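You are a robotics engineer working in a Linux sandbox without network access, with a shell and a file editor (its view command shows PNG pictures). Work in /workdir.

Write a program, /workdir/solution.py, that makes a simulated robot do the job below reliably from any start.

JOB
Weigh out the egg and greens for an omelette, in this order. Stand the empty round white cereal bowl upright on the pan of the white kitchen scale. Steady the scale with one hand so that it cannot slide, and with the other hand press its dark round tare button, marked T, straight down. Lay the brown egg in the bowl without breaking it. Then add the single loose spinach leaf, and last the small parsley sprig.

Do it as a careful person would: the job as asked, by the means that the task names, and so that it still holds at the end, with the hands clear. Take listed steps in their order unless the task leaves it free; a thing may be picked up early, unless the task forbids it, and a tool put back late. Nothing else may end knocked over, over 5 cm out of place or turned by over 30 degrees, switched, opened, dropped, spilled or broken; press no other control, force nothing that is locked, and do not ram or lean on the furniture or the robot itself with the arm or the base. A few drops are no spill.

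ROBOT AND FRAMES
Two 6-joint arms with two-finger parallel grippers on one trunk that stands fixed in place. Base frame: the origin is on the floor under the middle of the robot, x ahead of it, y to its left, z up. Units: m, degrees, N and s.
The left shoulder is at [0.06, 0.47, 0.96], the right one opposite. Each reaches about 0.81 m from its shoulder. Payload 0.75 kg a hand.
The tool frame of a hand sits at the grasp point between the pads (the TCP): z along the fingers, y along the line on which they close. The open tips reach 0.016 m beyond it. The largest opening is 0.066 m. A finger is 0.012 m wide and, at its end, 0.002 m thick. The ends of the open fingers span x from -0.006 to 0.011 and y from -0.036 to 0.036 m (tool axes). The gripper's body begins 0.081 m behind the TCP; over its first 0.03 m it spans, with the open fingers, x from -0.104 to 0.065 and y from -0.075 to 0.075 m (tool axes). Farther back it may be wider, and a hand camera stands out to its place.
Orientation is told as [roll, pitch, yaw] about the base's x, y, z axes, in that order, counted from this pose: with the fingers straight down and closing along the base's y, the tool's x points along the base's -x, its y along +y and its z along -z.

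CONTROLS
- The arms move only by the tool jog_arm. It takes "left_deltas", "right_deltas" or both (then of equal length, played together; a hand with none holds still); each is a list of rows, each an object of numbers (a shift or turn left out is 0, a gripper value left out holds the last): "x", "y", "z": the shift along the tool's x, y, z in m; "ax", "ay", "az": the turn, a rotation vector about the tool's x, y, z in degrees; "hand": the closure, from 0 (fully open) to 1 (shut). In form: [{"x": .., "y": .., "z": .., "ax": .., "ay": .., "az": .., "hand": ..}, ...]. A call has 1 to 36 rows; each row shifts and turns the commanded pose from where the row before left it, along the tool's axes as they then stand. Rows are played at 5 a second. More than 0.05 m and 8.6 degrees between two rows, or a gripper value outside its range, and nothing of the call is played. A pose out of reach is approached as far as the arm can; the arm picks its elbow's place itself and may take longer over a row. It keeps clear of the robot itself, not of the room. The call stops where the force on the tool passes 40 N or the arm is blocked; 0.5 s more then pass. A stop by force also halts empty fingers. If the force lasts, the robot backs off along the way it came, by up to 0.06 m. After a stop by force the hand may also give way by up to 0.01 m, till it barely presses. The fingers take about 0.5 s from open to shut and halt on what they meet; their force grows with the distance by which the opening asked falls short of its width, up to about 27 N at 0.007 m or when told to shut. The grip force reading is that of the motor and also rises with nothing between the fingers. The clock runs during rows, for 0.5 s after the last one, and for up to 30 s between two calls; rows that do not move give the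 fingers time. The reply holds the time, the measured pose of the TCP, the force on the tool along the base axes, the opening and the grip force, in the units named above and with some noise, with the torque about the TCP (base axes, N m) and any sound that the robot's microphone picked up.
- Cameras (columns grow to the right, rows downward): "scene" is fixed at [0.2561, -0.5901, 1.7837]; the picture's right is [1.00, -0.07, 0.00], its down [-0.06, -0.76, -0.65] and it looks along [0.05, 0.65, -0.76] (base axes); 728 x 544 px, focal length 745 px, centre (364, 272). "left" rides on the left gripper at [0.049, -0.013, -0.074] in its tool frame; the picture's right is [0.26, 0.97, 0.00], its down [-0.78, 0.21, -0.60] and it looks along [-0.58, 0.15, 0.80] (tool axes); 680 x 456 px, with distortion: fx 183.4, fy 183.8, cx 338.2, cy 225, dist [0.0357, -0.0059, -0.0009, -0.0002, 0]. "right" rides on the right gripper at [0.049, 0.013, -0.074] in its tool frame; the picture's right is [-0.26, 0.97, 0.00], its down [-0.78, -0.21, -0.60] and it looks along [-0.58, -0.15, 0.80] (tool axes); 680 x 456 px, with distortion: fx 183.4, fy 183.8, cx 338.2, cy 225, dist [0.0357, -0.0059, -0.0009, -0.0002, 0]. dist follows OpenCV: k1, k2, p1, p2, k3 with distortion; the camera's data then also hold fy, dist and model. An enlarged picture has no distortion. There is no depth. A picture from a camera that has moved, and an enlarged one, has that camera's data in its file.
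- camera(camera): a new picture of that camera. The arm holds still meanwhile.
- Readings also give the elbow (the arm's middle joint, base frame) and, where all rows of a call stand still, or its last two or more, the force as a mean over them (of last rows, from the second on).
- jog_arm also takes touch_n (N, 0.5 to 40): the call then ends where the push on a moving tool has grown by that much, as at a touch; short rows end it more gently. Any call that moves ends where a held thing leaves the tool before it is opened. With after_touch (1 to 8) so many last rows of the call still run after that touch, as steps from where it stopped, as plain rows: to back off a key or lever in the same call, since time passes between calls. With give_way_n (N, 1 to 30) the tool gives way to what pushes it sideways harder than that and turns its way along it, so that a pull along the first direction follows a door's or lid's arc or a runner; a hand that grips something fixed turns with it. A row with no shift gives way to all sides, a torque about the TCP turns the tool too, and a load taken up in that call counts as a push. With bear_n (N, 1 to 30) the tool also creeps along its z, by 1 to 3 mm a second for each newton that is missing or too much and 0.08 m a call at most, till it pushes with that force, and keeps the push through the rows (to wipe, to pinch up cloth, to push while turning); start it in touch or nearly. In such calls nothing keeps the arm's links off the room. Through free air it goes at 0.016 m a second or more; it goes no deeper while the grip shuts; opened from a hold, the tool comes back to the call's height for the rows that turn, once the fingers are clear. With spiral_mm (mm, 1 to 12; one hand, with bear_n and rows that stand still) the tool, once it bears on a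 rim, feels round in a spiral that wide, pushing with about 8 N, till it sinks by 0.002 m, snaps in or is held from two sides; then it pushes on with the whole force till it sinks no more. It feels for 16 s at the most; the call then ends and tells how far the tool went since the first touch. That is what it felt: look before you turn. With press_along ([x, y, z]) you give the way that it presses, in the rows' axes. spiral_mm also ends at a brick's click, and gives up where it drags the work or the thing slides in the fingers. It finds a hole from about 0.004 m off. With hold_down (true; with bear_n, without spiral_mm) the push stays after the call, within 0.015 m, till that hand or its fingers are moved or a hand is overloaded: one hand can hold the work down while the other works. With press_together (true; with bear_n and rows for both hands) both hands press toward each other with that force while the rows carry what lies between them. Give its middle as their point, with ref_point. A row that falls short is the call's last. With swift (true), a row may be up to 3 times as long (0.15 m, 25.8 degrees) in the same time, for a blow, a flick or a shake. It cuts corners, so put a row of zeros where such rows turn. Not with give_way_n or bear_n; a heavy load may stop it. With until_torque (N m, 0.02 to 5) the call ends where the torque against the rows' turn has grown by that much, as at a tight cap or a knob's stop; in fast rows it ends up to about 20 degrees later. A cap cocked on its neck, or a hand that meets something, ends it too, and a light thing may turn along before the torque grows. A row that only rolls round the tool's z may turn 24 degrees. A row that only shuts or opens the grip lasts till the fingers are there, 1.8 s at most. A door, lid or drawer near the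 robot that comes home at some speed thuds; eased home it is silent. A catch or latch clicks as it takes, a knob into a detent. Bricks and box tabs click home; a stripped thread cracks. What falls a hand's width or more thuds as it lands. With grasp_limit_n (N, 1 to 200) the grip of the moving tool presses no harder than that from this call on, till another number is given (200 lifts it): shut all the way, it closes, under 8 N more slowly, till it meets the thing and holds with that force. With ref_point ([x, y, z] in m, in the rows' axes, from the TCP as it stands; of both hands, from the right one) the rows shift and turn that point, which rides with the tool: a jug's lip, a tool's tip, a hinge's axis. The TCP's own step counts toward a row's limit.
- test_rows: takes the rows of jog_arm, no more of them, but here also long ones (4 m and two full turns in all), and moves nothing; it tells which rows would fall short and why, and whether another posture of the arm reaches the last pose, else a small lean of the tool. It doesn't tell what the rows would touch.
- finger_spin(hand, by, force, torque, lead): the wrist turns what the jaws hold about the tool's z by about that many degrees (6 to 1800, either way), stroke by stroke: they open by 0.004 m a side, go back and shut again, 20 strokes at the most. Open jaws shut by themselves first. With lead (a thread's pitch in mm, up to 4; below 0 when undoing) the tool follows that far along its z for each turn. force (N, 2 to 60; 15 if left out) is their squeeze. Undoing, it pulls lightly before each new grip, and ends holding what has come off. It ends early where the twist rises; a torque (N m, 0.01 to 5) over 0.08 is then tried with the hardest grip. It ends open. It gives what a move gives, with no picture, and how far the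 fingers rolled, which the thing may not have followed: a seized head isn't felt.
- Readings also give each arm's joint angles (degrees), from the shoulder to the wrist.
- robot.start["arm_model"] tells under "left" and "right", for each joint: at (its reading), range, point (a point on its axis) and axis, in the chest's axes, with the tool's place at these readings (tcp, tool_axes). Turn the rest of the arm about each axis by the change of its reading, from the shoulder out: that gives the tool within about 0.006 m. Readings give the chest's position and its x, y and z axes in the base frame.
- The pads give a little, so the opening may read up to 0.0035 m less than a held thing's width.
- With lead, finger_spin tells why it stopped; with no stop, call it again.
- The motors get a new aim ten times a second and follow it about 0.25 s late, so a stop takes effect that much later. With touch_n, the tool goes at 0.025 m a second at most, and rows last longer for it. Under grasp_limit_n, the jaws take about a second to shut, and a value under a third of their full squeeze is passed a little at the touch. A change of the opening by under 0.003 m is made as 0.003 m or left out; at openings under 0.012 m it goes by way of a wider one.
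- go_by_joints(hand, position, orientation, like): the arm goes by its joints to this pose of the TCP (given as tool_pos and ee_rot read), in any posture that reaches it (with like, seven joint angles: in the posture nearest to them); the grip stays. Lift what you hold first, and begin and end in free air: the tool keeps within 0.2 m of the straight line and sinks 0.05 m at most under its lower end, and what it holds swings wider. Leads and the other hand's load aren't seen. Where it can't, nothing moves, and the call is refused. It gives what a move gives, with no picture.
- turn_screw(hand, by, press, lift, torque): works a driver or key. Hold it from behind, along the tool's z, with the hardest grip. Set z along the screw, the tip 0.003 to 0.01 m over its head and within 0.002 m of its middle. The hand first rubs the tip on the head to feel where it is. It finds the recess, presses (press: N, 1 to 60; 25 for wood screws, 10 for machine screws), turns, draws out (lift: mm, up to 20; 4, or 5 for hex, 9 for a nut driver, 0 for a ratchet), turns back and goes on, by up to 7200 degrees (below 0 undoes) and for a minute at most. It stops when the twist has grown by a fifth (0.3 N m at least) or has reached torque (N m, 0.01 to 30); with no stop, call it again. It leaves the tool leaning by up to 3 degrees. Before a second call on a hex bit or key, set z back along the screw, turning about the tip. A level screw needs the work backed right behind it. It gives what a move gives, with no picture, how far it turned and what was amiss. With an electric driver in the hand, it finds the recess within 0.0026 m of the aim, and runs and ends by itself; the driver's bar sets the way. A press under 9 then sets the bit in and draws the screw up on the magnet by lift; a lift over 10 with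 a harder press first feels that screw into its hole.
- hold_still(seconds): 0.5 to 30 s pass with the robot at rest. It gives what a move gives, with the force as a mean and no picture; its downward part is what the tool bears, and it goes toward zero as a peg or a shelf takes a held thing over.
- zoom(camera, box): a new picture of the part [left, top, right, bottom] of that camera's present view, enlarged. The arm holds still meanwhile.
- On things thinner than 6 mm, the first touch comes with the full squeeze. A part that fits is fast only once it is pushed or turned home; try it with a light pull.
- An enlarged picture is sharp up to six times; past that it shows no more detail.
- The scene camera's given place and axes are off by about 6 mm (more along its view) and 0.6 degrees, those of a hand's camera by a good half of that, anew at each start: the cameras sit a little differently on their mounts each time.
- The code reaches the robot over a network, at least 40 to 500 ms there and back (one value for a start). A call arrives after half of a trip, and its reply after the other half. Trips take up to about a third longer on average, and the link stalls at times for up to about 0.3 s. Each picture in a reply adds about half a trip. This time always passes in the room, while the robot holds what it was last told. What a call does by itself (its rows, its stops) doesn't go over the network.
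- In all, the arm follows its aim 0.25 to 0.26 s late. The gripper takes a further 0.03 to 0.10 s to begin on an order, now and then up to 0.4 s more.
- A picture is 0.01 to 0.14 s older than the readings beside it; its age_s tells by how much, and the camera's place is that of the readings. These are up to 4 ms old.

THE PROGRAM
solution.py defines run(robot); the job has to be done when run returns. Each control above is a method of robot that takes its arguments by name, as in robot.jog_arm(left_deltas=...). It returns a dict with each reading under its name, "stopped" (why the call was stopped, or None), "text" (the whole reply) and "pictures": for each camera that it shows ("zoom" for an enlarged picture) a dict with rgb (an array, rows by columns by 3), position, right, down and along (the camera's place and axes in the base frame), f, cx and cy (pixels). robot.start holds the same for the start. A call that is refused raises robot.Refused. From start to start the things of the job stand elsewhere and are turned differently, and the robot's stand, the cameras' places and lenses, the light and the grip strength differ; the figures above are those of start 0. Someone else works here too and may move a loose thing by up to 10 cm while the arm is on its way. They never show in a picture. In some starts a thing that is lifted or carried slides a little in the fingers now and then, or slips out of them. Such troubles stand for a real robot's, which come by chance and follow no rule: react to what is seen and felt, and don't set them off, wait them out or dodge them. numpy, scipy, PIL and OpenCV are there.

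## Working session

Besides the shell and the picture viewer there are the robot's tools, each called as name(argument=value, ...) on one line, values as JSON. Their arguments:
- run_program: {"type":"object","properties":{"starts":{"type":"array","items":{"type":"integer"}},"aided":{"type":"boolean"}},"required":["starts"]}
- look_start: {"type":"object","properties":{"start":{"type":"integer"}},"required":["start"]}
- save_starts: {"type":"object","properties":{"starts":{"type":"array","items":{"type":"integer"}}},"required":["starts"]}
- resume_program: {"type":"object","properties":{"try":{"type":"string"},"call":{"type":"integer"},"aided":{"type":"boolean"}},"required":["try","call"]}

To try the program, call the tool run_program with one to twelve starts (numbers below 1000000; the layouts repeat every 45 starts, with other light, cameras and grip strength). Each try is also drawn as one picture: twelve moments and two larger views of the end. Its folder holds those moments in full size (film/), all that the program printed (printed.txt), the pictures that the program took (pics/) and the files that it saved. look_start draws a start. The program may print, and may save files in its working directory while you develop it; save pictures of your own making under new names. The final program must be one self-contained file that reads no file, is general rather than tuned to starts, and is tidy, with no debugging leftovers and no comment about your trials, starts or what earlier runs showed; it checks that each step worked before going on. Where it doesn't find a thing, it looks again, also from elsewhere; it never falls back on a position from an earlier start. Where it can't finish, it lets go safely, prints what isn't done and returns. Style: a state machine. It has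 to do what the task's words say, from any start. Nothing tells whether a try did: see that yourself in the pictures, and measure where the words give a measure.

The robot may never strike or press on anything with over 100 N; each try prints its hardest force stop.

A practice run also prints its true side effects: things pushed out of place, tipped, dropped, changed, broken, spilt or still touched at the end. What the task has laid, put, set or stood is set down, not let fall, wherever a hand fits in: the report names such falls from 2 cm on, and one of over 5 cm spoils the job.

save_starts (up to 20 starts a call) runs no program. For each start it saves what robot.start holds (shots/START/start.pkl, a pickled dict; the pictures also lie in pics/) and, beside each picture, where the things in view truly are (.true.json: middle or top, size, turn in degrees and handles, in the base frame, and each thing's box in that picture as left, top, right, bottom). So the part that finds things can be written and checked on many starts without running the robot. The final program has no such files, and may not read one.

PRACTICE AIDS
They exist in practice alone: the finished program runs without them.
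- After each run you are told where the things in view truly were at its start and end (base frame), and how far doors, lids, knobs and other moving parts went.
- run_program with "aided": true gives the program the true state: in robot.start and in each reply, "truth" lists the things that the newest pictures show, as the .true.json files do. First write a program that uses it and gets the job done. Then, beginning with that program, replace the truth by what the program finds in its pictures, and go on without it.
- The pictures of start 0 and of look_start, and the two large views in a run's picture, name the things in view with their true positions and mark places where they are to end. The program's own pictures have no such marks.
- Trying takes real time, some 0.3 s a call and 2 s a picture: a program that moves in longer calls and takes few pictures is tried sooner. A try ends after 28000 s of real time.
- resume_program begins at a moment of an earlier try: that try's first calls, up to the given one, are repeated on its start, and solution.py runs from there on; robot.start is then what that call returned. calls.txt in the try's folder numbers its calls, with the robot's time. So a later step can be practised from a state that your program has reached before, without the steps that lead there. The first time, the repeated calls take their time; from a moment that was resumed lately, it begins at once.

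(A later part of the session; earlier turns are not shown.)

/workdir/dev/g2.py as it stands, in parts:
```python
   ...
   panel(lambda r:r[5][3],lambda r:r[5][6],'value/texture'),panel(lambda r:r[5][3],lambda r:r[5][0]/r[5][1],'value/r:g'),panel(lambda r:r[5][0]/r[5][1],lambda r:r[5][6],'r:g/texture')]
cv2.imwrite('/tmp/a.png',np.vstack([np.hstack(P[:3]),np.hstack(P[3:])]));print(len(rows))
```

View /tmp/m.png

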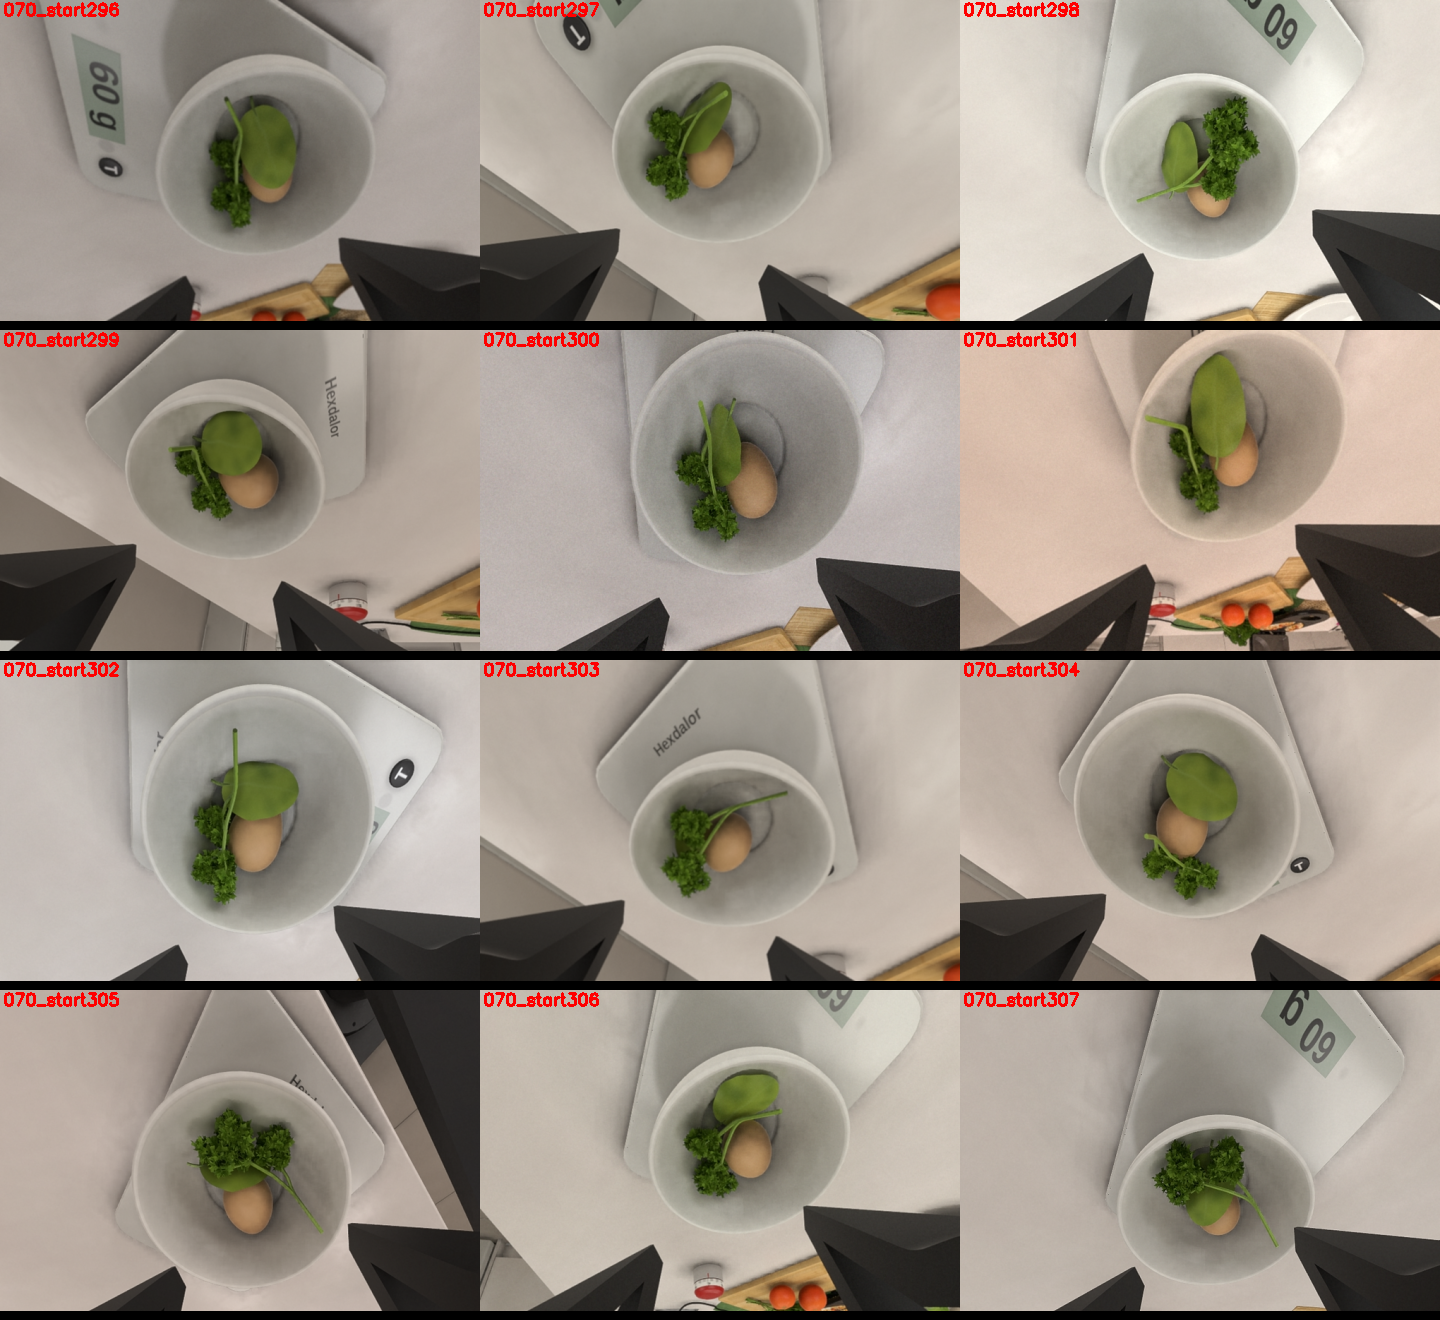

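View /workdir/runs/070_start301/film.png

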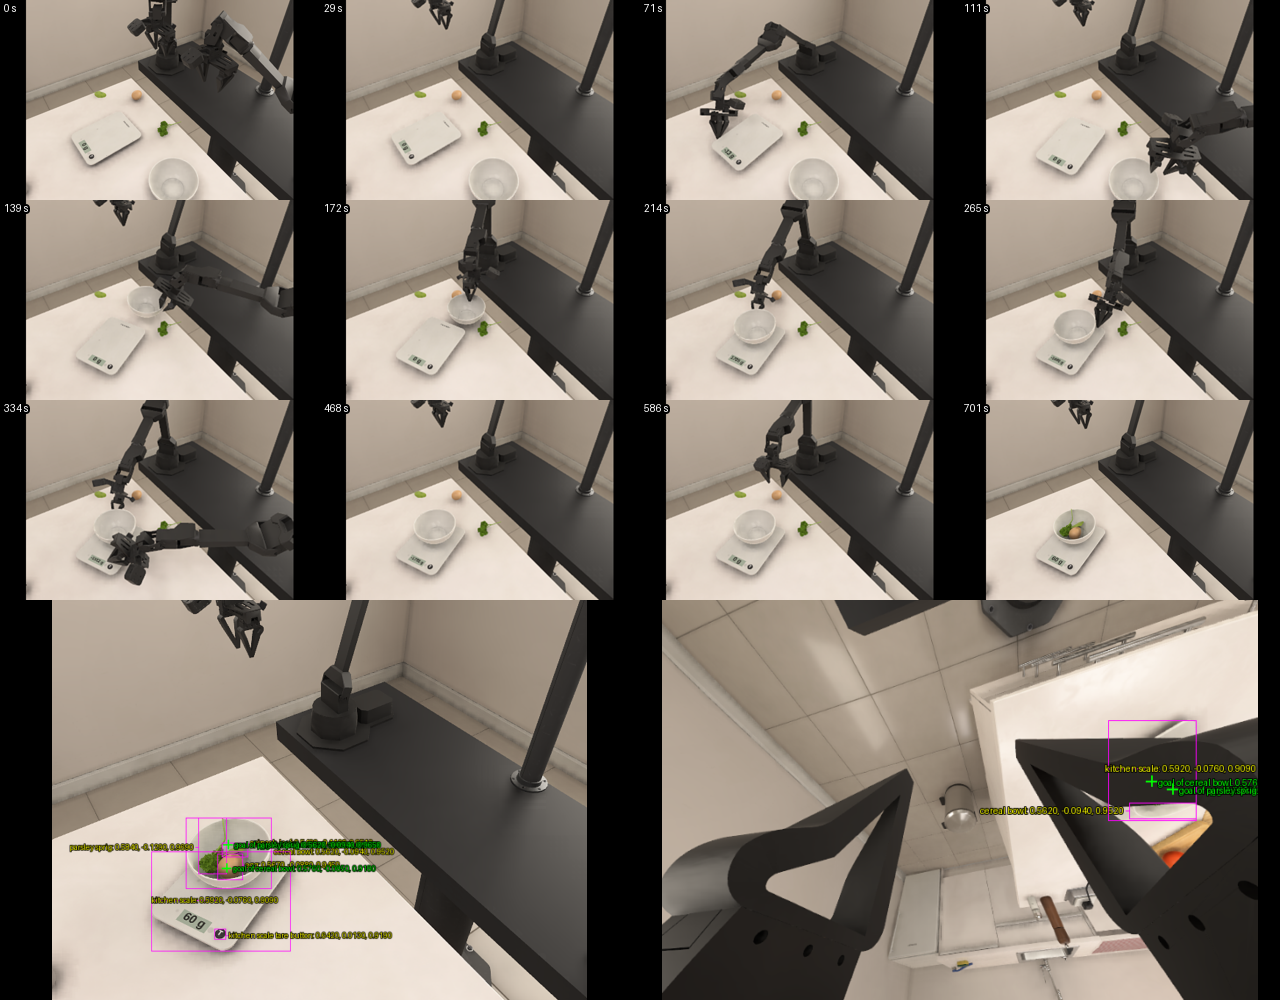

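```bash
cd /workdir && grep -n "def \|^class " src/40_job.py && grep -n "def \|^class " src/30_plan.py src/20_arm.py src/10_vision.py | cut -c1-140; ls runs/070_start301/pics | grep png | tr '\n' ' '
```

```text
3:class State(Enum):
39:class Hold:
44:    def middle(self, pose):
48:class Job:
49:    def __init__(self, robot):
61:    def run(self):
81:    def other(self, arm):
84:    def calibrated(self):
87:    def room(self, without=None):
94:    def floor_at(self, xy):
97:    def floor_in_bowl(self, food):
100:    def bowl_on_pan(self):
103:    def in_bowl(self, food):
106:    def spot_scale(self, view, area, slack=0.006):
118:    def spot_bowl(self, view, area, least=0.35):
129:    def spot_food(self, view, food, area):
148:    def spot(self, view, thing, area):
151:    def where(self, thing):
156:    def glance(self, area):
163:    def scene_view(self, area=WORK_AREA):
167:    def scale_moved(self, arm):
176:    def move(self, arm, joints, opening=None):
187:    def send_home(self, *arms):
192:    def bring(self, arm, joints, opening=None):
198:    def view_from_above(self, arm, target, distance, reach, **stance):
202:    def nearest(self, xy):
207:    def survey(self):
229:    def calibrate(self):
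248:    def next_step(self):
256:    def shove(self):
283:    def track_scale(self, view, area):
292:    def wide_views(self):
297:    def views_of(self, thing):
307:    def check_bowl(self, view):
315:    def look(self):
339:    def plan_grasp(self, arm):
346:    def load_of(self, grasp):
352:    def plan_delivery(self, grasp):
356:        def to_goal(arm):
373:    def cramped(self, food):
376:    def awkward(self, food, grasps):
381:    def pick(self):
412:    def drag(self):
430:    def spot_from_close_by(self, arm):
434:    def miss(self, place):
440:    def close_on(self, grasp):
465:    def holding(self):
468:    def check_hold(self):
475:    def bowl_moved(self, arm):
483:    def place(self):
521:    def set_down(self, pose, opening):
534:    def set_back(self):
548:    def tare(self):
570:    def steady(self, touch):
584:    def press(self, touch, room):
603:    def display_views(self):
616:    def recover(self):
628:    def free_hands(self):
645:    def leave(self):
663:def run(robot):
src/30_plan.py:13:def box_surface(low, high, spacing):
src/30_plan.py:20:def gripper_surface(opening_mm, spacing=0.007):
src/30_plan.py:33:def wall_distances():
src/30_plan.py:40:def bowl_balls(foot):
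src/30_plan.py:45:def arm_balls(arm, pose, opening=0.0):
src/30_plan.py:52:def in_hand(pose, balls):
src/30_plan.py:56:def lowest_tip(axes):
src/30_plan.py:64:class Room:
src/30_plan.py:75:    def also(self, balls):
src/30_plan.py:78:    def distance(self, points, tips=False):
src/30_plan.py:92:    def gap(self, balls, tips=False):
src/30_plan.py:95:    def clearance(self, pose, opening, touching=True):
src/30_plan.py:102:    def crowding(self, pose, opening):
src/30_plan.py:115:class Choice:
src/30_plan.py:123:    def __bool__(self):
src/30_plan.py:127:def cheapest(choices):
src/30_plan.py:131:def strain(arm, points, axes, laden=False):
src/30_plan.py:138:def choose(arm, room, points, axes, costs, openings, further=None, laden=False):
src/30_plan.py:157:def stances(outward, spins, leans, swerves=(0.0,)):
src/30_plan.py:164:def plan_touch(arm, room, points, costs, lean_scale, grain, further=None):
src/30_plan.py:180:def plan_press(arm, room):
src/30_plan.py:184:def plan_tare(arms, room, steady_costs):
src/30_plan.py:197:def best_hold(food, seen):
src/30_plan.py:207:def plan_food_grasp(arm, room, food, seen, bias=0.0):
src/30_plan.py:250:def rim_pose(arm, foot, inward, lean):
src/30_plan.py:257:def plan_rim(arm, room, feet, costs, lean, further=None):
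src/30_plan.py:267:def plan_release(arm, room, food, load, opening):
src/30_plan.py:298:def reach_cost(arm, bowl):
src/30_plan.py:304:def plan_bowl_on_pan(arm, arms, room, foods):
src/30_plan.py:317:    def pressing(k):
src/30_plan.py:323:def taring_cost(arms, room, foods):
src/30_plan.py:330:def spots_within(hull, margin):
src/30_plan.py:335:def bowl_stand(room, xy):
src/30_plan.py:342:def plan_bowl_relay(giver, taker, room, hull):
src/30_plan.py:354:    def taking(k):
src/30_plan.py:362:def plan_food_relay(grasp, taker, room, food, seen, hull):
src/30_plan.py:376:    def laid(k):
src/30_plan.py:379:    def hemmed_in(k, _):
src/30_plan.py:390:def plan_drag(arm, room, food, seen, hull):
src/30_plan.py:392:    def hemmed_in(end):
src/30_plan.py:402:    def drawing(_, pose):
src/30_plan.py:419:def displacement(before, after):
src/30_plan.py:423:def leeway_used(shoved):
src/30_plan.py:427:def plan_shove(arms, room, foods, shoved):
src/30_plan.py:441:        def ending(arm, _, pose):
src/30_plan.py:455:def travel(arm, end, room, load=None, opening=None, step=0.028, check=None):
src/30_plan.py:465:    def free(joints):
src/20_arm.py:4:class Pose:
src/20_arm.py:8:    def shifted(self, vector):
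src/20_arm.py:11:    def carry(self, local):
src/20_arm.py:14:    def local(self, points):
src/20_arm.py:17:    def toward(self, other, share):
src/20_arm.py:21:    def gap(self, other):
src/20_arm.py:25:def read_pose(reply, side):
src/20_arm.py:30:def arm_points(side, joints):
src/20_arm.py:40:def forward(side, joints):
src/20_arm.py:44:def inverse(side, pose):
src/20_arm.py:57:def tool_axes(facing, lean=0.0, lean_toward=None):
src/20_arm.py:63:def rows_between(start, goal):
src/20_arm.py:74:class Arm:
src/20_arm.py:88:    def __init__(self, robot, side):
src/20_arm.py:96:    def take(self, reply):
src/20_arm.py:104:    def pose(self):
src/20_arm.py:107:    def pose_at(self, joints):
src/20_arm.py:110:    def joints_for(self, pose):
src/20_arm.py:113:    def reaches(self, pose):
src/20_arm.py:117:    def outward(self, xy):
src/20_arm.py:120:    def distance(self, xy):
src/20_arm.py:123:    def raised(self, joints, height):
src/20_arm.py:126:    def over(self, pose, height):
src/20_arm.py:129:    def folded(self, joints):
src/20_arm.py:137:    def viewpoint(self, target, distance, lean=0.0, swerve=0.0):
src/20_arm.py:150:    def jog(self, rows, **options):
src/20_arm.py:159:    def follow(self, path, opening=None, check=None):
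src/20_arm.py:190:    def paced(self, corners, step):
src/20_arm.py:199:    def glide(self, joints, step=0.015, opening=None):
src/20_arm.py:202:    def rise(self, height, step=0.012):
src/20_arm.py:209:    def descend(self, pose, heights):
src/20_arm.py:216:    def nudge(self, height):
src/20_arm.py:224:    def push(self):
src/20_arm.py:228:    def lower(self, end, push, stride=0.004):
src/20_arm.py:237:    def wipe(self, way, force):
src/20_arm.py:244:    def set_opening(self, opening):
src/20_arm.py:247:    def grip(self, force):
src/20_arm.py:251:    def settle(self):
src/20_arm.py:259:    def scrape_shut(self, force):
src/20_arm.py:276:    def raw_view(self, points):
src/20_arm.py:286:    def corrected(self, view):
src/20_arm.py:292:    def look(self, xy, reach, z=SCALE_TOP):
src/20_arm.py:299:    def forget(self):
src/20_arm.py:302:    def measure_mount(self):
src/20_arm.py:310:    def calibrate(self, scale, bowl):
src/20_arm.py:323:        def residuals(values):
src/10_vision.py:3:def blur(image, sigma):
src/10_vision.py:7:def disc(radius):
src/10_vision.py:12:def morph(mask, operation, radius):
src/10_vision.py:16:def sample(image, pixels, outside=0.0):
src/10_vision.py:20:class View:
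src/10_vision.py:23:    def __init__(self, picture):
src/10_vision.py:33:    def project(self, points):
src/10_vision.py:44:    def shows(self, points, margin=0):
src/10_vision.py:48:    def box(self, points):
src/10_vision.py:54:    def slide(self, point, z):
src/10_vision.py:60:class Plan:
src/10_vision.py:63:    def __init__(self, view, area, z, step=0.001):
src/10_vision.py:86:    def _white(self, rgb):
src/10_vision.py:95:    def _robot(self):
src/10_vision.py:103:    def pick(self, image, xy, outside=0.0):
src/10_vision.py:107:def around(xy, reach):
src/10_vision.py:114:class Sighting:
src/10_vision.py:124:    def moved(self, xy, angle, floor):
src/10_vision.py:132:def fill_with_balls(plan, mask, thickest):
src/10_vision.py:144:def food_mask(plan, food):
src/10_vision.py:156:def find_food(view, food, area, floor=COUNTER, step=0.001):
src/10_vision.py:193:def rim_strength(plan, centres, radii):
src/10_vision.py:205:def find_bowl(view, area, floor=COUNTER):
src/10_vision.py:237:def behind_bowl(eye, points, bowl):
src/10_vision.py:247:class Scale:
src/10_vision.py:251:    def place(self, uv):
src/10_vision.py:254:    def local(self, xy):
src/10_vision.py:257:    def corners(self, margin=0.0):
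src/10_vision.py:261:def box_edges(middle, half, corner, spacing):
src/10_vision.py:274:def scale_edges():
src/10_vision.py:285:class ScaleFit:
src/10_vision.py:290:    def __init__(self, view, angle, bowl=None):
src/10_vision.py:302:    def edges(self, pose):
src/10_vision.py:310:    def search(self, pose, reach):
src/10_vision.py:330:    def score(self, pose, reach=0.001):
src/10_vision.py:334:    def in_pixels(self, pose, length):
src/10_vision.py:338:    def refine(self, pose, slack, reaches):
src/10_vision.py:348:            def residuals(v):
src/10_vision.py:359:def dark_spots(plan):
src/10_vision.py:370:def guesses_by_button(plan):
src/10_vision.py:387:def guesses_by_display(plan):
src/10_vision.py:399:def find_scale(view, area, bowl=None, known=None):
src/10_vision.py:414:def sight_scale(view, scale, bowl=None):
src/10_vision.py:432:def find_button(view, scale):
src/10_vision.py:445:def text_length(view, scale):
src/10_vision.py:465:def find_mount(view, tcp, axes, opening):
000_left.png 000_right.png 000_scene.png 001_zoom.png 005_zoom.png 007_zoom.png 008_zoom.png 012_zoom.png 015_zoom.png 018_zoom.png 021_zoom.png 023_zoom.png 028_zoom.png 030_zoom.png 033_zoom.png 035_zoom.png 037_zoom.png 040_zoom.png 042_zoom.png 044_zoom.png 046_zoom.png 049_zoom.png 051_zoom.png 053_zoom.png 056_zoom.png 058_zoom.png 060_zoom.png 066_zoom.png 069_zoom.png 071_zoom.png 074_zoom.png 084_zoom.png 103_zoom.png 116_zoom.png 119_zoom.png 121_zoom.png 131_zoom.png 140_zoom.png 151_zoom.png 154_zoom.png 168_zoom.png 190_zoom.png 195_zoom.png 211_zoom.png 228_zoom.png 233_zoom.png 245_zoom.png 264_zoom.png 268_zoom.png 283_zoom.png 303_zoom.png 307_zoom.png 320_zoom.png 337_zoom.png 341_zoom.png 356_zoom.png 376_zoom.png 380_zoom.png 390_zoom.png 409_zoom.png 411_zoom.png 414_zoom.png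 416_zoom.png 425_zoom.png 434_zoom.png 436_zoom.png 438_zoom.png 440_zoom.png 458_zoom.png 467_zoom.png 469_zoom.png 471_zoom.png 473_zoom.png 482_zoom.png 483_zoom.png 495_zoom.png 
```

```bash
cd /workdir; sed -n 1,100p src/40_job.py; sed -n 545,670p src/40_job.py
```

```text
# ---------------------------------------------------------------- the job

class State(Enum):
    SURVEY = auto()
    CALIBRATE = auto()
    NEXT = auto()
    SHOVE = auto()
    LOOK = auto()
    PICK = auto()
    DRAG = auto()
    PLACE = auto()
    SET_BACK = auto()
    TARE = auto()
    RECOVER = auto()
    LEAVE = auto()
    END = auto()


READY, BOWL, TARE = "ready", "bowl", "tare"
STEPS = {READY: "getting the scale within reach", BOWL: "standing the bowl on the scale", TARE: "taring the scale",
         EGG: f"laying the {EGG.name} in the bowl", SPINACH: f"adding the {SPINACH.name}",
         PARSLEY: f"adding the {PARSLEY.name}"}
HOVER = 0.075
MOST_TRIES = 12
BEARABLE_TARE_COST = 21.0
BEARABLE_LEAF_COST = 5.0
CRAMPED_GAP = 0.03
ZERO_TEXT_LENGTH = 0.033
# How far a hand's command goes on past what it touches: the soft joints make about 1 N of each millimetre.
LIGHT_PUSH = 0.004
TOUCH_PUSH = 0.009
FIRM_PUSH = 0.012
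HARDEST_PUSH = 0.022
LIGHT_FORCE = 2.0
STEADY_FORCE = 14.0


@dataclass
class Hold:
    grasp: Choice       # its detail is the opening at which the fingers came to rest
    load: np.ndarray    # the held thing as balls in tool axes
    firm: bool = True   # it has not slid in the fingers

    def middle(self, pose):
        return pose.carry(np.average(self.load[:, :3], 0, self.load[:, 3] ** 2))


class Job:
    def __init__(self, robot):
        self.robot = robot
        self.first_view = View(robot.start["pictures"]["scene"])
        self.arms = Arm(robot, "left"), Arm(robot, "right")
        self.scale = self.bowl = self.hull = None
        self.shoved = np.zeros(3)
        self.foods = {}
        self.done, self.step = set(), READY
        self.tries = dict.fromkeys(STEPS, 0)
        self.active = self.hold = self.missed = None
        self.steady_costs = STEADY_COSTS.copy()

    def run(self):
        handlers = {State.SURVEY: self.survey, State.CALIBRATE: self.calibrate, State.NEXT: self.next_step,
                    State.SHOVE: self.shove, State.LOOK: self.look, State.PICK: self.pick, State.DRAG: self.drag,
                    State.PLACE: self.place, State.SET_BACK: self.set_back, State.TARE: self.tare,
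                    State.RECOVER: self.recover, State.LEAVE: self.leave}
        state = State.SURVEY
        while state is not State.END:
            trace("=====", state.name, dev_watch(getattr(self.step, "name", "cereal bowl")))
            try:
                state = handlers[state]()
            except (Setback, self.robot.Refused) as setback:
                print(f"While {STEPS[self.step]}: {setback}.")
                trace("SETBACK", setback)
                self.tries[self.step] += 1
                state = State.RECOVER if self.tries[self.step] < MOST_TRIES else State.LEAVE
        missing = [text for step, text in STEPS.items() if step not in self.done]
        print("Not done: " + "; ".join(missing) + "." if missing else "All done.")

    # ---- what is known

    def other(self, arm):
        return self.arms[arm is self.arms[0]]

    def calibrated(self):
        return all(len(arm.sightings) >= 2 for arm in self.arms)

    def room(self, without=None):
        balls = [seen.balls for food, seen in self.foods.items() if food is not without]
        if TARE in self.done:
            # The button must not be pressed again.
            balls.append(np.r_[self.scale.place(BUTTON), SCALE_TOP, BUTTON_RADIUS + 0.003])
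        return Room(self.scale, None if without == BOWL else self.bowl, np.vstack(balls + [np.zeros((0, 4))]))

    def floor_at(self, xy):
        return SCALE_TOP if np.all(np.abs(self.scale.local(xy)) < SCALE_HALF) else COUNTER

    def floor_in_bowl(self, food):
        return self.bowl[2] + BOWL_FLOOR + food.heaped

    def bowl_on_pan(self):
        arm.rise(HOVER)
        return State.LOOK

    def tare(self):
        """Hold the scale down by its casing with one hand and press the button with the other."""
        press = plan_tare(self.arms, self.room(), self.steady_costs)
        trace("tare", dev_say(press), press and dev_say(press.detail))
        if not press:
            self.tries[TARE] += 3
            raise Setback("the hands do not reach the button and the casing together")
        steady, presser, holder = press.detail, press.arm, press.detail.arm
        # Should this fail, another place on the casing is tried next.
        self.steady_costs[steady.detail] += 2.0
        self.steady(steady)
        clicked = self.press(press, self.room().also(arm_balls(holder, holder.pose)))
        holder.rise(0.09)
        travel(presser, presser.home, self.room().also(arm_balls(holder, holder.pose)))
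        if not clicked:
            raise Setback("the button did not click")
        lengths = (text_length(view, self.scale) for view in self.display_views())
        if next(filter(None, lengths), 0.0) > ZERO_TEXT_LENGTH:
            raise Setback("the scale does not show zero")
        self.done.add(TARE)
        return State.NEXT

    def steady(self, touch):
        arm, height = touch.arm, touch.pose.point[2]
        self.bring(arm, arm.over(touch.pose, 0.05), 0.0)
        if self.scale_moved(arm):
            self.done.discard(BOWL)
            raise Setback("the scale has been moved")
        arm.descend(touch.pose, (0.025, 0.010))
        met = arm.lower(height - 0.025, TOUCH_PUSH)
        while met and arm.borne < STEADY_FORCE and arm.push < HARDEST_PUSH - 0.004:
            met = arm.lower(height - 0.04, arm.push + 0.002, 0.003)
        trace("steady", (arm.pose.point - touch.pose.point) * 1000)
        if not (met and -0.011 < arm.pose.point[2] - height < 0.009):
            raise Setback("the steadying hand did not come to rest on the scale")

    def press(self, touch, room):
        """Press the button home and let it go; tell whether it clicked."""
        arm, pose, expected = touch.arm, touch.pose, self.scale.place(BUTTON)
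        travel(arm, arm.over(pose, 0.06), room, opening=FULL_OPENING / 2)
        button = find_button(arm.look(expected, 0.06), self.scale)
        trace("button", None if button is None else (button - expected) * 1000)
        if button is not None:
            pose = pose.shifted(at(button - expected, 0.0))
        clicks = arm.clicks
        arm.glide(arm.over(pose, 0.04), opening=0.0)
        arm.descend(pose, (0.022, 0.008))
        while arm.clicks == clicks and arm.push < HARDEST_PUSH and arm.pose.point[2] > pose.point[2] - 0.014:
            arm.nudge(-0.003)
        arm.nudge(-0.004)
        arm.lower(pose.point[2] - 0.025, FIRM_PUSH)
        trace("pressed", arm.clicks > clicks, arm.push, (arm.pose.point - pose.point) * 1000)
        arm.rise(0.08)
        return arm.clicks > clicks

    def display_views(self):
        """Views in which the bowl does not hide the scale's display."""
        corners = at(self.scale.place(DISPLAY + DISPLAY_HALF * list(product((-1, 1), repeat=2))), SCALE_TOP)
        middle = corners.mean(0)
        if not np.any(behind_bowl(self.first_view.position, corners, self.bowl)):
            yield self.scene_view(around(middle, 0.06))
        for arm in sorted(self.arms, key=lambda arm: arm.distance(middle)):
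            for distance, swerve in product((0.24, 0.32), degrees(-40, 40, 20)[[2, 1, 3, 0, 4]]):
                joints = arm.viewpoint(middle, distance, swerve=swerve)
                if not np.any(behind_bowl(arm.pose_at(joints).carry(CAMERA), corners, self.bowl)):
                    yield self.view_from_above(arm, middle, distance, 0.07, swerve=swerve)
                    break

    def recover(self):
        """Get the hands free after a setback, and go on from what is then the case."""
        if self.holding() and not self.hold.firm:
            return State.SET_BACK
        if self.hold:
            self.hold.grasp.arm.rise(0.02)
            self.hold.grasp.arm.settle()
        if self.holding():
            return State.PLACE
        self.free_hands()
        return State.NEXT if self.calibrated() else State.SURVEY

    def free_hands(self):
        if self.hold:
            # What has slipped from the fingers is looked for under them first.
            arm, xy = self.hold.grasp.arm, self.hold.middle(self.hold.grasp.arm.pose)[:2]
            if self.step == BOWL:
                self.bowl = at(xy, self.floor_at(xy))
            else:
                self.foods[self.step] = self.foods[self.step].moved(xy, 0.0, self.floor_at(xy))
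            self.hold = None
            arm.set_opening(min(arm.opening + 0.02, FULL_OPENING))
        for arm in self.arms:
            if arm.pose.point[2] < 1.0:
                arm.rise(1.01 - arm.pose.point[2])
        if self.step == TARE:
            for arm in self.arms:
                travel(arm, arm.home, self.room().also(arm_balls(self.other(arm), self.other(arm).pose)))

    def leave(self):
        """Put back what is still held and take the hands away."""
        for _ in range(MOST_TRIES):
            try:
                if self.holding() and not self.hold.firm:
                    self.set_back()
                elif self.holding():
                    grasp = self.hold.grasp
                    self.bring(grasp.arm, grasp.arm.over(grasp.pose, 0.035))
                    self.set_down(grasp.pose, grasp.opening)
                self.free_hands()
                self.send_home(*self.arms)
                break
            except (Setback, self.robot.Refused) as setback:
                print(f"While taking the hands away: {setback}.")
        return State.END


def run(robot):
    Job(robot).run()
```

```bash
cd /workdir && sed -n 155,196p src/30_plan.py; sed -n 296,330p src/30_plan.py; sed -n 417,455p src/30_plan.py; sed -n 195,345p src/20_arm.py; sed -n 430,465p src/10_vision.py
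```

```text
def stances(outward, spins, leans, swerves=(0.0,)):
    """Tool axes that lean about the bearing outward and are spun about the fingers; and their three angles."""
    angles = [(spin, lean, swerve) for spin, lean, swerve in product(spins, leans, swerves) if lean or not swerve]
    axes = [tool_axes(outward + swerve + spin, lean, outward + swerve) for spin, lean, swerve in angles]
    return np.array(axes), *np.transpose(angles)


def plan_touch(arm, room, points, costs, lean_scale, grain, further=None):
    """A pose in which the shut fingertips come down on one of the points; its detail is that one's index."""
    axes, spins, leans, swerves = stances(arm.outward(points[0]), degrees(-120, 120, 30 * grain),
                                          degrees(0, 56, 4 * grain), degrees(-60, 60, 15 * grain))
    tips = np.array([a @ lowest_tip(a) for a in axes])
    costs = np.add.outer(costs, (leans / lean_scale) ** 2 + 0.15 * spins ** 2 + 0.3 * swerves ** 2)
    best = choose(arm, replace(room, floor=SCALE_TOP, berth=0.004), (points[:, None] - tips).reshape(-1, 3),
                  np.tile(axes, (len(points), 1, 1)), costs.ravel(), 0.0, further)
    return replace(best, detail=best.detail // len(axes)) if best else best


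# Places on the scale's casing, off its pan, for the steadying hand; and what speaks against each.
STEADY_PLACES = np.array([[0.090, -0.064], [0.077, -0.068], [-0.105, 0.052], [-0.105, -0.052], [-0.105, 0.0]])
STEADY_COSTS = np.array([0.0, 0.3, 3.0, 3.0, 3.5])


def plan_press(arm, room):
    return plan_touch(arm, room, at(room.scale.place(BUTTON), BUTTON_TOP)[None], np.zeros(1), np.radians(16), 1)


def plan_tare(arms, room, steady_costs):
    """The pressing arm's pose, with the steadying arm's as its detail."""
    places = at(room.scale.place(STEADY_PLACES), SCALE_TOP)
    plans = []
    for presser, holder in (arms, arms[::-1]):
        press = plan_press(presser, room)
        if press.cost < cheapest(plans).cost and press:
            beside = room.also(arm_balls(presser, press.pose))
            steady = plan_touch(holder, beside, places, steady_costs, np.radians(35), 2)
            plans.append(replace(press, cost=press.cost + steady.cost, detail=steady))
    return cheapest(plans)




def reach_cost(arm, bowl):
    """Roughly what it costs the arm to lay something in the bowl; far out, its leaning hand meets the rim."""
    distance = arm.distance(bowl)
    return (max(distance - 0.565, 0) / 0.03) ** 2 + (max(distance - 0.622, 0) / 0.008) ** 2


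def plan_bowl_on_pan(arm, arms, room, foods):
    """The bowl on the pan, as near its middle as reaching it, the button and its inside allows."""
    offsets = rings(0.011, 0.022, 0.033, count=12)
    feet = at(room.scale.place(PAN) + offsets, SCALE_TOP)
    costs = (norm(offsets) / 0.012) ** 2 + 12 * (norm(offsets) > 0.025)
    for k, foot in enumerate(feet):
        handed_on = RELAY_COST + min(reach_cost(other, foot) for other in arms)
        for seen in foods:
            direct = min(reach_cost(other, foot) + (max(other.distance(seen.xy) - 0.57, 0) / 0.04) ** 2
                         for other in arms)
            costs[k] += 0.6 * min(direct, handed_on)

    @lru_cache(maxsize=None)
    def pressing(k):
        return min(min(plan_press(other, replace(room, bowl=feet[k])).cost for other in arms), 20)

    return plan_rim(arm, room, feet, costs - costs.min(), RIM_LEAN + RIM_SAG, pressing)


def taring_cost(arms, room, foods):
    """What it will cost to tare the scale once the bowl stands on it."""
    bowl = cheapest(plan_bowl_on_pan(arm, arms, room, foods) for arm in arms)
    tare = bowl and plan_tare(arms, replace(room, bowl=bowl.detail), STEADY_COSTS)
    return min(tare.cost, WORST_COST)


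def spots_within(hull, margin):


def displacement(before, after):
    return np.r_[after.xy - before.xy, wrap(after.angle - before.angle)]


def leeway_used(shoved):
    return np.max([norm(shoved[:2]), abs(shoved[2])] / SCALE_LEEWAY)


def plan_shove(arms, room, foods, shoved):
    """The push on the scale's side after which it is easiest to tare; its detail is the fingertips' way."""
    things = room.balls if room.bowl is None else np.vstack([room.balls, bowl_balls(room.bowl)])
    plans = []
    for place, outward in zip(*box_edges(np.zeros(2), SCALE_HALF, 0.028, 0.055)):
        curl, scale = (place[1] * outward[0] - place[0] * outward[1]) / SCALE_FOOTING ** 2, room.scale
        while leeway_used(shoved + displacement(room.scale, scale)) < 1:
            scale = Scale(scale.place(-0.001 * outward), scale.angle + 0.001 * curl)
        if scale is room.scale or np.any(np.all(np.abs(scale.local(things)) < SCALE_HALF + 0.015, 1)):
            continue
        after = replace(room, scale=scale)
        start = at(room.scale.place(place + 0.016 * outward), COUNTER + 0.005)
        way = at(scale.place(place), start[2]) - start

        def ending(arm, _, pose):
            pose = pose.shifted(way)
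            return strain(arm, pose.point, pose.axes) + replace(after, floor=SCALE_TOP).crowding(pose, 0.0)

        push = cheapest(plan_touch(arm, room, start[None], np.zeros(1), np.radians(35), 2, partial(ending, arm))
                        for arm in arms)
        if push:
            plans.append(replace(push, cost=0.3 * push.cost + taring_cost(arms, after, foods), detail=way))
            trace("shove", place, scale, dev_say(push), plans[-1].cost)
    return cheapest(plans)


# ---------------------------------------------------------------- ways through the air

def travel(arm, end, room, load=None, opening=None, step=0.028, check=None):
        shares = np.linspace(0, 1, int(rows[-1]) + 3)[1:]
        shares += 0.4 * (shares ** 2 * (3 - 2 * shares) - shares)
        return list(np.array([np.interp(shares * rows[-1], rows, joint) for joint in np.transpose(corners)]).T)

    def glide(self, joints, step=0.015, opening=None):
        self.follow(self.paced([self.joints, joints], step), opening)

    def rise(self, height, step=0.012):
        end = self.pose.point[2] + height
        for _ in range(3):
            self.glide(self.raised(self.joints, end - self.pose.point[2]), step)
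            if end - self.pose.point[2] < max(0.2 * height, 0.005):
                break

    def descend(self, pose, heights):
        """Come down toward the pose through the heights over it, as long as nothing is in the way."""
        for height in heights:
            self.glide(self.over(pose, height), 0.008)
            if self.pose.point[2] > pose.point[2] + height + 0.009:
                raise Setback("something is in the fingers' way")

    def nudge(self, height):
        """Shift the command by the shoulder alone, however far that takes it from the hand."""
        command = self.joints + self.lead
        goal = self.raised(command, height)
        self.jog(rows_between(forward(self.side, command), forward(self.side, goal)))
        self.lead = goal - self.joints

    @property
    def push(self):
        """How far the command lies under the hand, beyond what friction takes up."""
        return (self.lead - self.drag)[SHOULDER] * self.distance(self.pose.point)

    def lower(self, end, push, stride=0.004):
        """Feel down to the height end; tell whether something holds the hand up against the push."""
        while self.push < push:
            left = self.pose.point[2] - self.push - end
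            if left < 0.0005:
                return False
            self.nudge(-min(stride, left))
        return True

    def wipe(self, way, force):
        """Draw the fingertips along the way while they bear on what is under them."""
        start, end = self.joints, self.joints_for(self.pose.shifted(way))
        step = (forward(self.side, end).point - forward(self.side, start).point) @ self.read.axes / 10
        self.jog([dict(zip("xyz", map(float, step)))] * 10, bear_n=force, press_along=list(-self.read.axes[2]))
        self.lead = np.zeros(6)

    def set_opening(self, opening):
        self.jog([{"hand": closure(opening)}, {}])

    def grip(self, force):
        self.jog([{"hand": 1.0}, {}], grasp_limit_n=force)
        self.settle()

    def settle(self):
        """Wait for the fingers to come to rest."""
        for _ in range(5):
            opening = self.opening
            self.jog([{}])
            if opening - self.opening < 0.0005:
                break

    def scrape_shut(self, force):
        """Shut fingers whose tips rest on something, easing off them until they slide and at last lift."""
        height, sliding = self.pose.point[2], False
        self.nudge(self.push + 0.25 * self.drag[SHOULDER] * self.distance(self.pose.point))
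        self.jog([{"hand": 1.0}], grasp_limit_n=force)
        for _ in range(30):
            opening = self.opening
            if sliding:
                self.jog([{}])
            elif self.pose.point[2] < height + 0.0005:
                self.nudge(0.002)
            else:
                break
            sliding = opening - self.opening > 0.0005

    # ---- seeing

    def raw_view(self, points):
        """A picture by the hand's camera, enlarged to the points if they are in view."""
        lens, first = View(self.robot.start["pictures"][self.side]), read_pose(self.robot.start, self.side)
        lens.position = self.read.carry(first.local(lens.position))
        lens.axes = lens.axes @ first.axes @ self.read.axes.T
        box = self.corrected(lens).box(points)
        if box is None:
            return View(self.robot.camera(camera=self.side)["pictures"][self.side])
        return View(self.robot.zoom(camera=self.side, box=box)["pictures"]["zoom"])

    def corrected(self, view):
        pose = self.pose
        view.position = pose.carry(self.read.local(view.position) + (0.0 if self.mount is None else self.mount))
        view.axes = view.axes @ self.read.axes @ pose.axes.T
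        return view

    def look(self, xy, reach, z=SCALE_TOP):
        view = self.corrected(self.raw_view(at(xy[:2] + reach * heading(degrees(0, 330, 30)), z)))
        trace("  look", self.side, dev_keep(view))
        return view

    # ---- calibration

    def forget(self):
        self.offsets, self.shift, self.sightings = np.zeros(6), np.zeros(3), []

    def measure_mount(self):
        """Find where the camera sits from how it sees the open fingertips."""
        around_tips = self.pose.carry([[x, y, TIP] for x in (-0.02, 0.03) for y in (-0.06, 0.06)])
        self.mount = find_mount(self.raw_view(around_tips), self.read.point, self.read.axes, self.opening)
        trace("mount", self.side, self.mount)
        if self.mount is not None:
            self.forget()

    def calibrate(self, scale, bowl):
        """Learn the joints' offsets from one more look at the scale."""
        view = self.look(scale.xy, 0.16 if self.sightings else 0.19)
        seen, covariance, score = sight_scale(view, scale, bowl)
        trace("sight", self.side, score, (seen[:3] - np.r_[scale.xy, SCALE_TOP]) * 1000, np.degrees(seen[3:]))
        if score < 0.5:
            return
        pose = self.pose
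        floor = np.diag([0.001] * 3 + [np.radians(0.25)] * 3) ** 2
        sightings = self.sightings + [(self.joints, pose.local(seen[:3]), pose.axes.T @ turn(seen[3:]),
                                       at(scale.xy, SCALE_TOP), np.linalg.inv(np.linalg.cholesky(covariance + floor)))]
        working = inverse(self.side, Pose(self.shoulder + [0.45, 0.0, 0.0], FINGERS_DOWN))

        def residuals(values):
            offsets, shift = values[:6], at(values[6:], 0.0)
            # However far the joints are off, the fingertips mostly are so by millimetres only.
            drift = forward(self.side, working + offsets).point - forward(self.side, working).point
            misses = [offsets / np.radians(4), shift[:2] / 0.012, drift / 0.012]
            for joints, point, axes, middle, weight in sightings:
                hand = forward(self.side, joints + offsets).shifted(shift)
                misses.append(weight @ np.r_[hand.carry(point) - middle, turn_of(hand.axes @ axes)])
            return np.concatenate(misses)

        result = least_squares(residuals, np.r_[self.offsets, self.shift[:2]], x_scale=0.01)
        trace("calibrate", self.side, 2 * result.cost, np.degrees(result.x[:6]).round(1), result.x[6:] * 1000)
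        if 2 * result.cost < 30 + 15 * len(sightings):
            self.offsets, self.shift, self.sightings = result.x[:6], at(result.x[6:], 0.0), sightings


def find_button(view, scale):
    """The tare button near where it is expected, or None."""
    expected = scale.place(BUTTON)
    plan = Plan(view, around(expected, 0.05), BUTTON_TOP - 0.001)
    dark, spots = dark_spots(plan)
    for xy, _ in spots:
        if norm(xy - expected) < 0.025:
            blob = morph(dark > 0.4, cv2.MORPH_CLOSE, 4) & (norm(plan.xy - xy) < 1.5 * BUTTON_RADIUS)
            if 0.7 < blob.sum() * plan.step ** 2 / (np.pi * BUTTON_RADIUS ** 2) < 1.5:
                return plan.xy[blob].mean(0)
    return None


def text_length(view, scale):
    """How far the text on the scale's display runs, or None if the whole display is not in view."""
    step = 0.0005
    us, vs = (np.arange(-half, half, step) for half in DISPLAY_HALF + 0.009)
    pixels = view.project(at(scale.place(DISPLAY + np.stack(np.meshgrid(us, vs), -1)), SCALE_TOP))
    red, green = (blur(np.log(sample(view.rgb[..., k].astype(np.float32), pixels) + 8), 1.0) for k in (0, 1))
    tint = green - red - np.percentile((green - red)[green > np.percentile(green, 70)], 30)
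    labels, count = ndimage.label(morph(tint > 0.06, cv2.MORPH_OPEN, 1))
    if not count:
        return None
    outline = cv2.convexHull(np.argwhere(labels.T == 1 + np.argmax(np.bincount(labels.ravel())[1:])).astype(np.int32))
    glass = cv2.fillConvexPoly(np.zeros(labels.shape, np.uint8), outline, 1) > 0
    share = glass.sum() * step ** 2 / np.prod(2 * DISPLAY_HALF)
    glass = morph(glass, cv2.MORPH_ERODE, 2)
    ink = glass & (green < np.median(green[glass]) - 0.35) if 0.82 < share < 1.3 else np.zeros_like(glass)
    written = vs[ink.sum(1) > 1]
    trace("text", share, np.ptp(written) if len(written) else None)
    return np.ptp(written) if len(written) else None


def find_mount(view, tcp, axes, opening):
```

```bash
cd /workdir && python3 - <<'E'
import cv2, numpy as np
names=[168,190,195,211,228,233,245,264,268,283,303,307,320,337,341,356,376,380,390,409]
ims=[]
for n in names:
    im=cv2.imread(f'runs/070_start301/pics/{n:03d}_zoom.png')
    h,w=im.shape[:2]
    s=min(360/w,270/h)
    im=cv2.resize(im,None,fx=s,fy=s,interpolation=cv2.INTER_AREA)
    c=np.zeros((270,360,3),np.uint8); c[:im.shape[0],:im.shape[1]]=im
    cv2.putText(c,str(n),(2,14),0,0.5,(0,0,255),2)
    ims.append(c)
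rows=[np.hstack(ims[i:i+4]) for i in range(0,20,4)]
cv2.imwrite('/tmp/a.png',np.vstack(rows))
E
```

```text
(no output)
```

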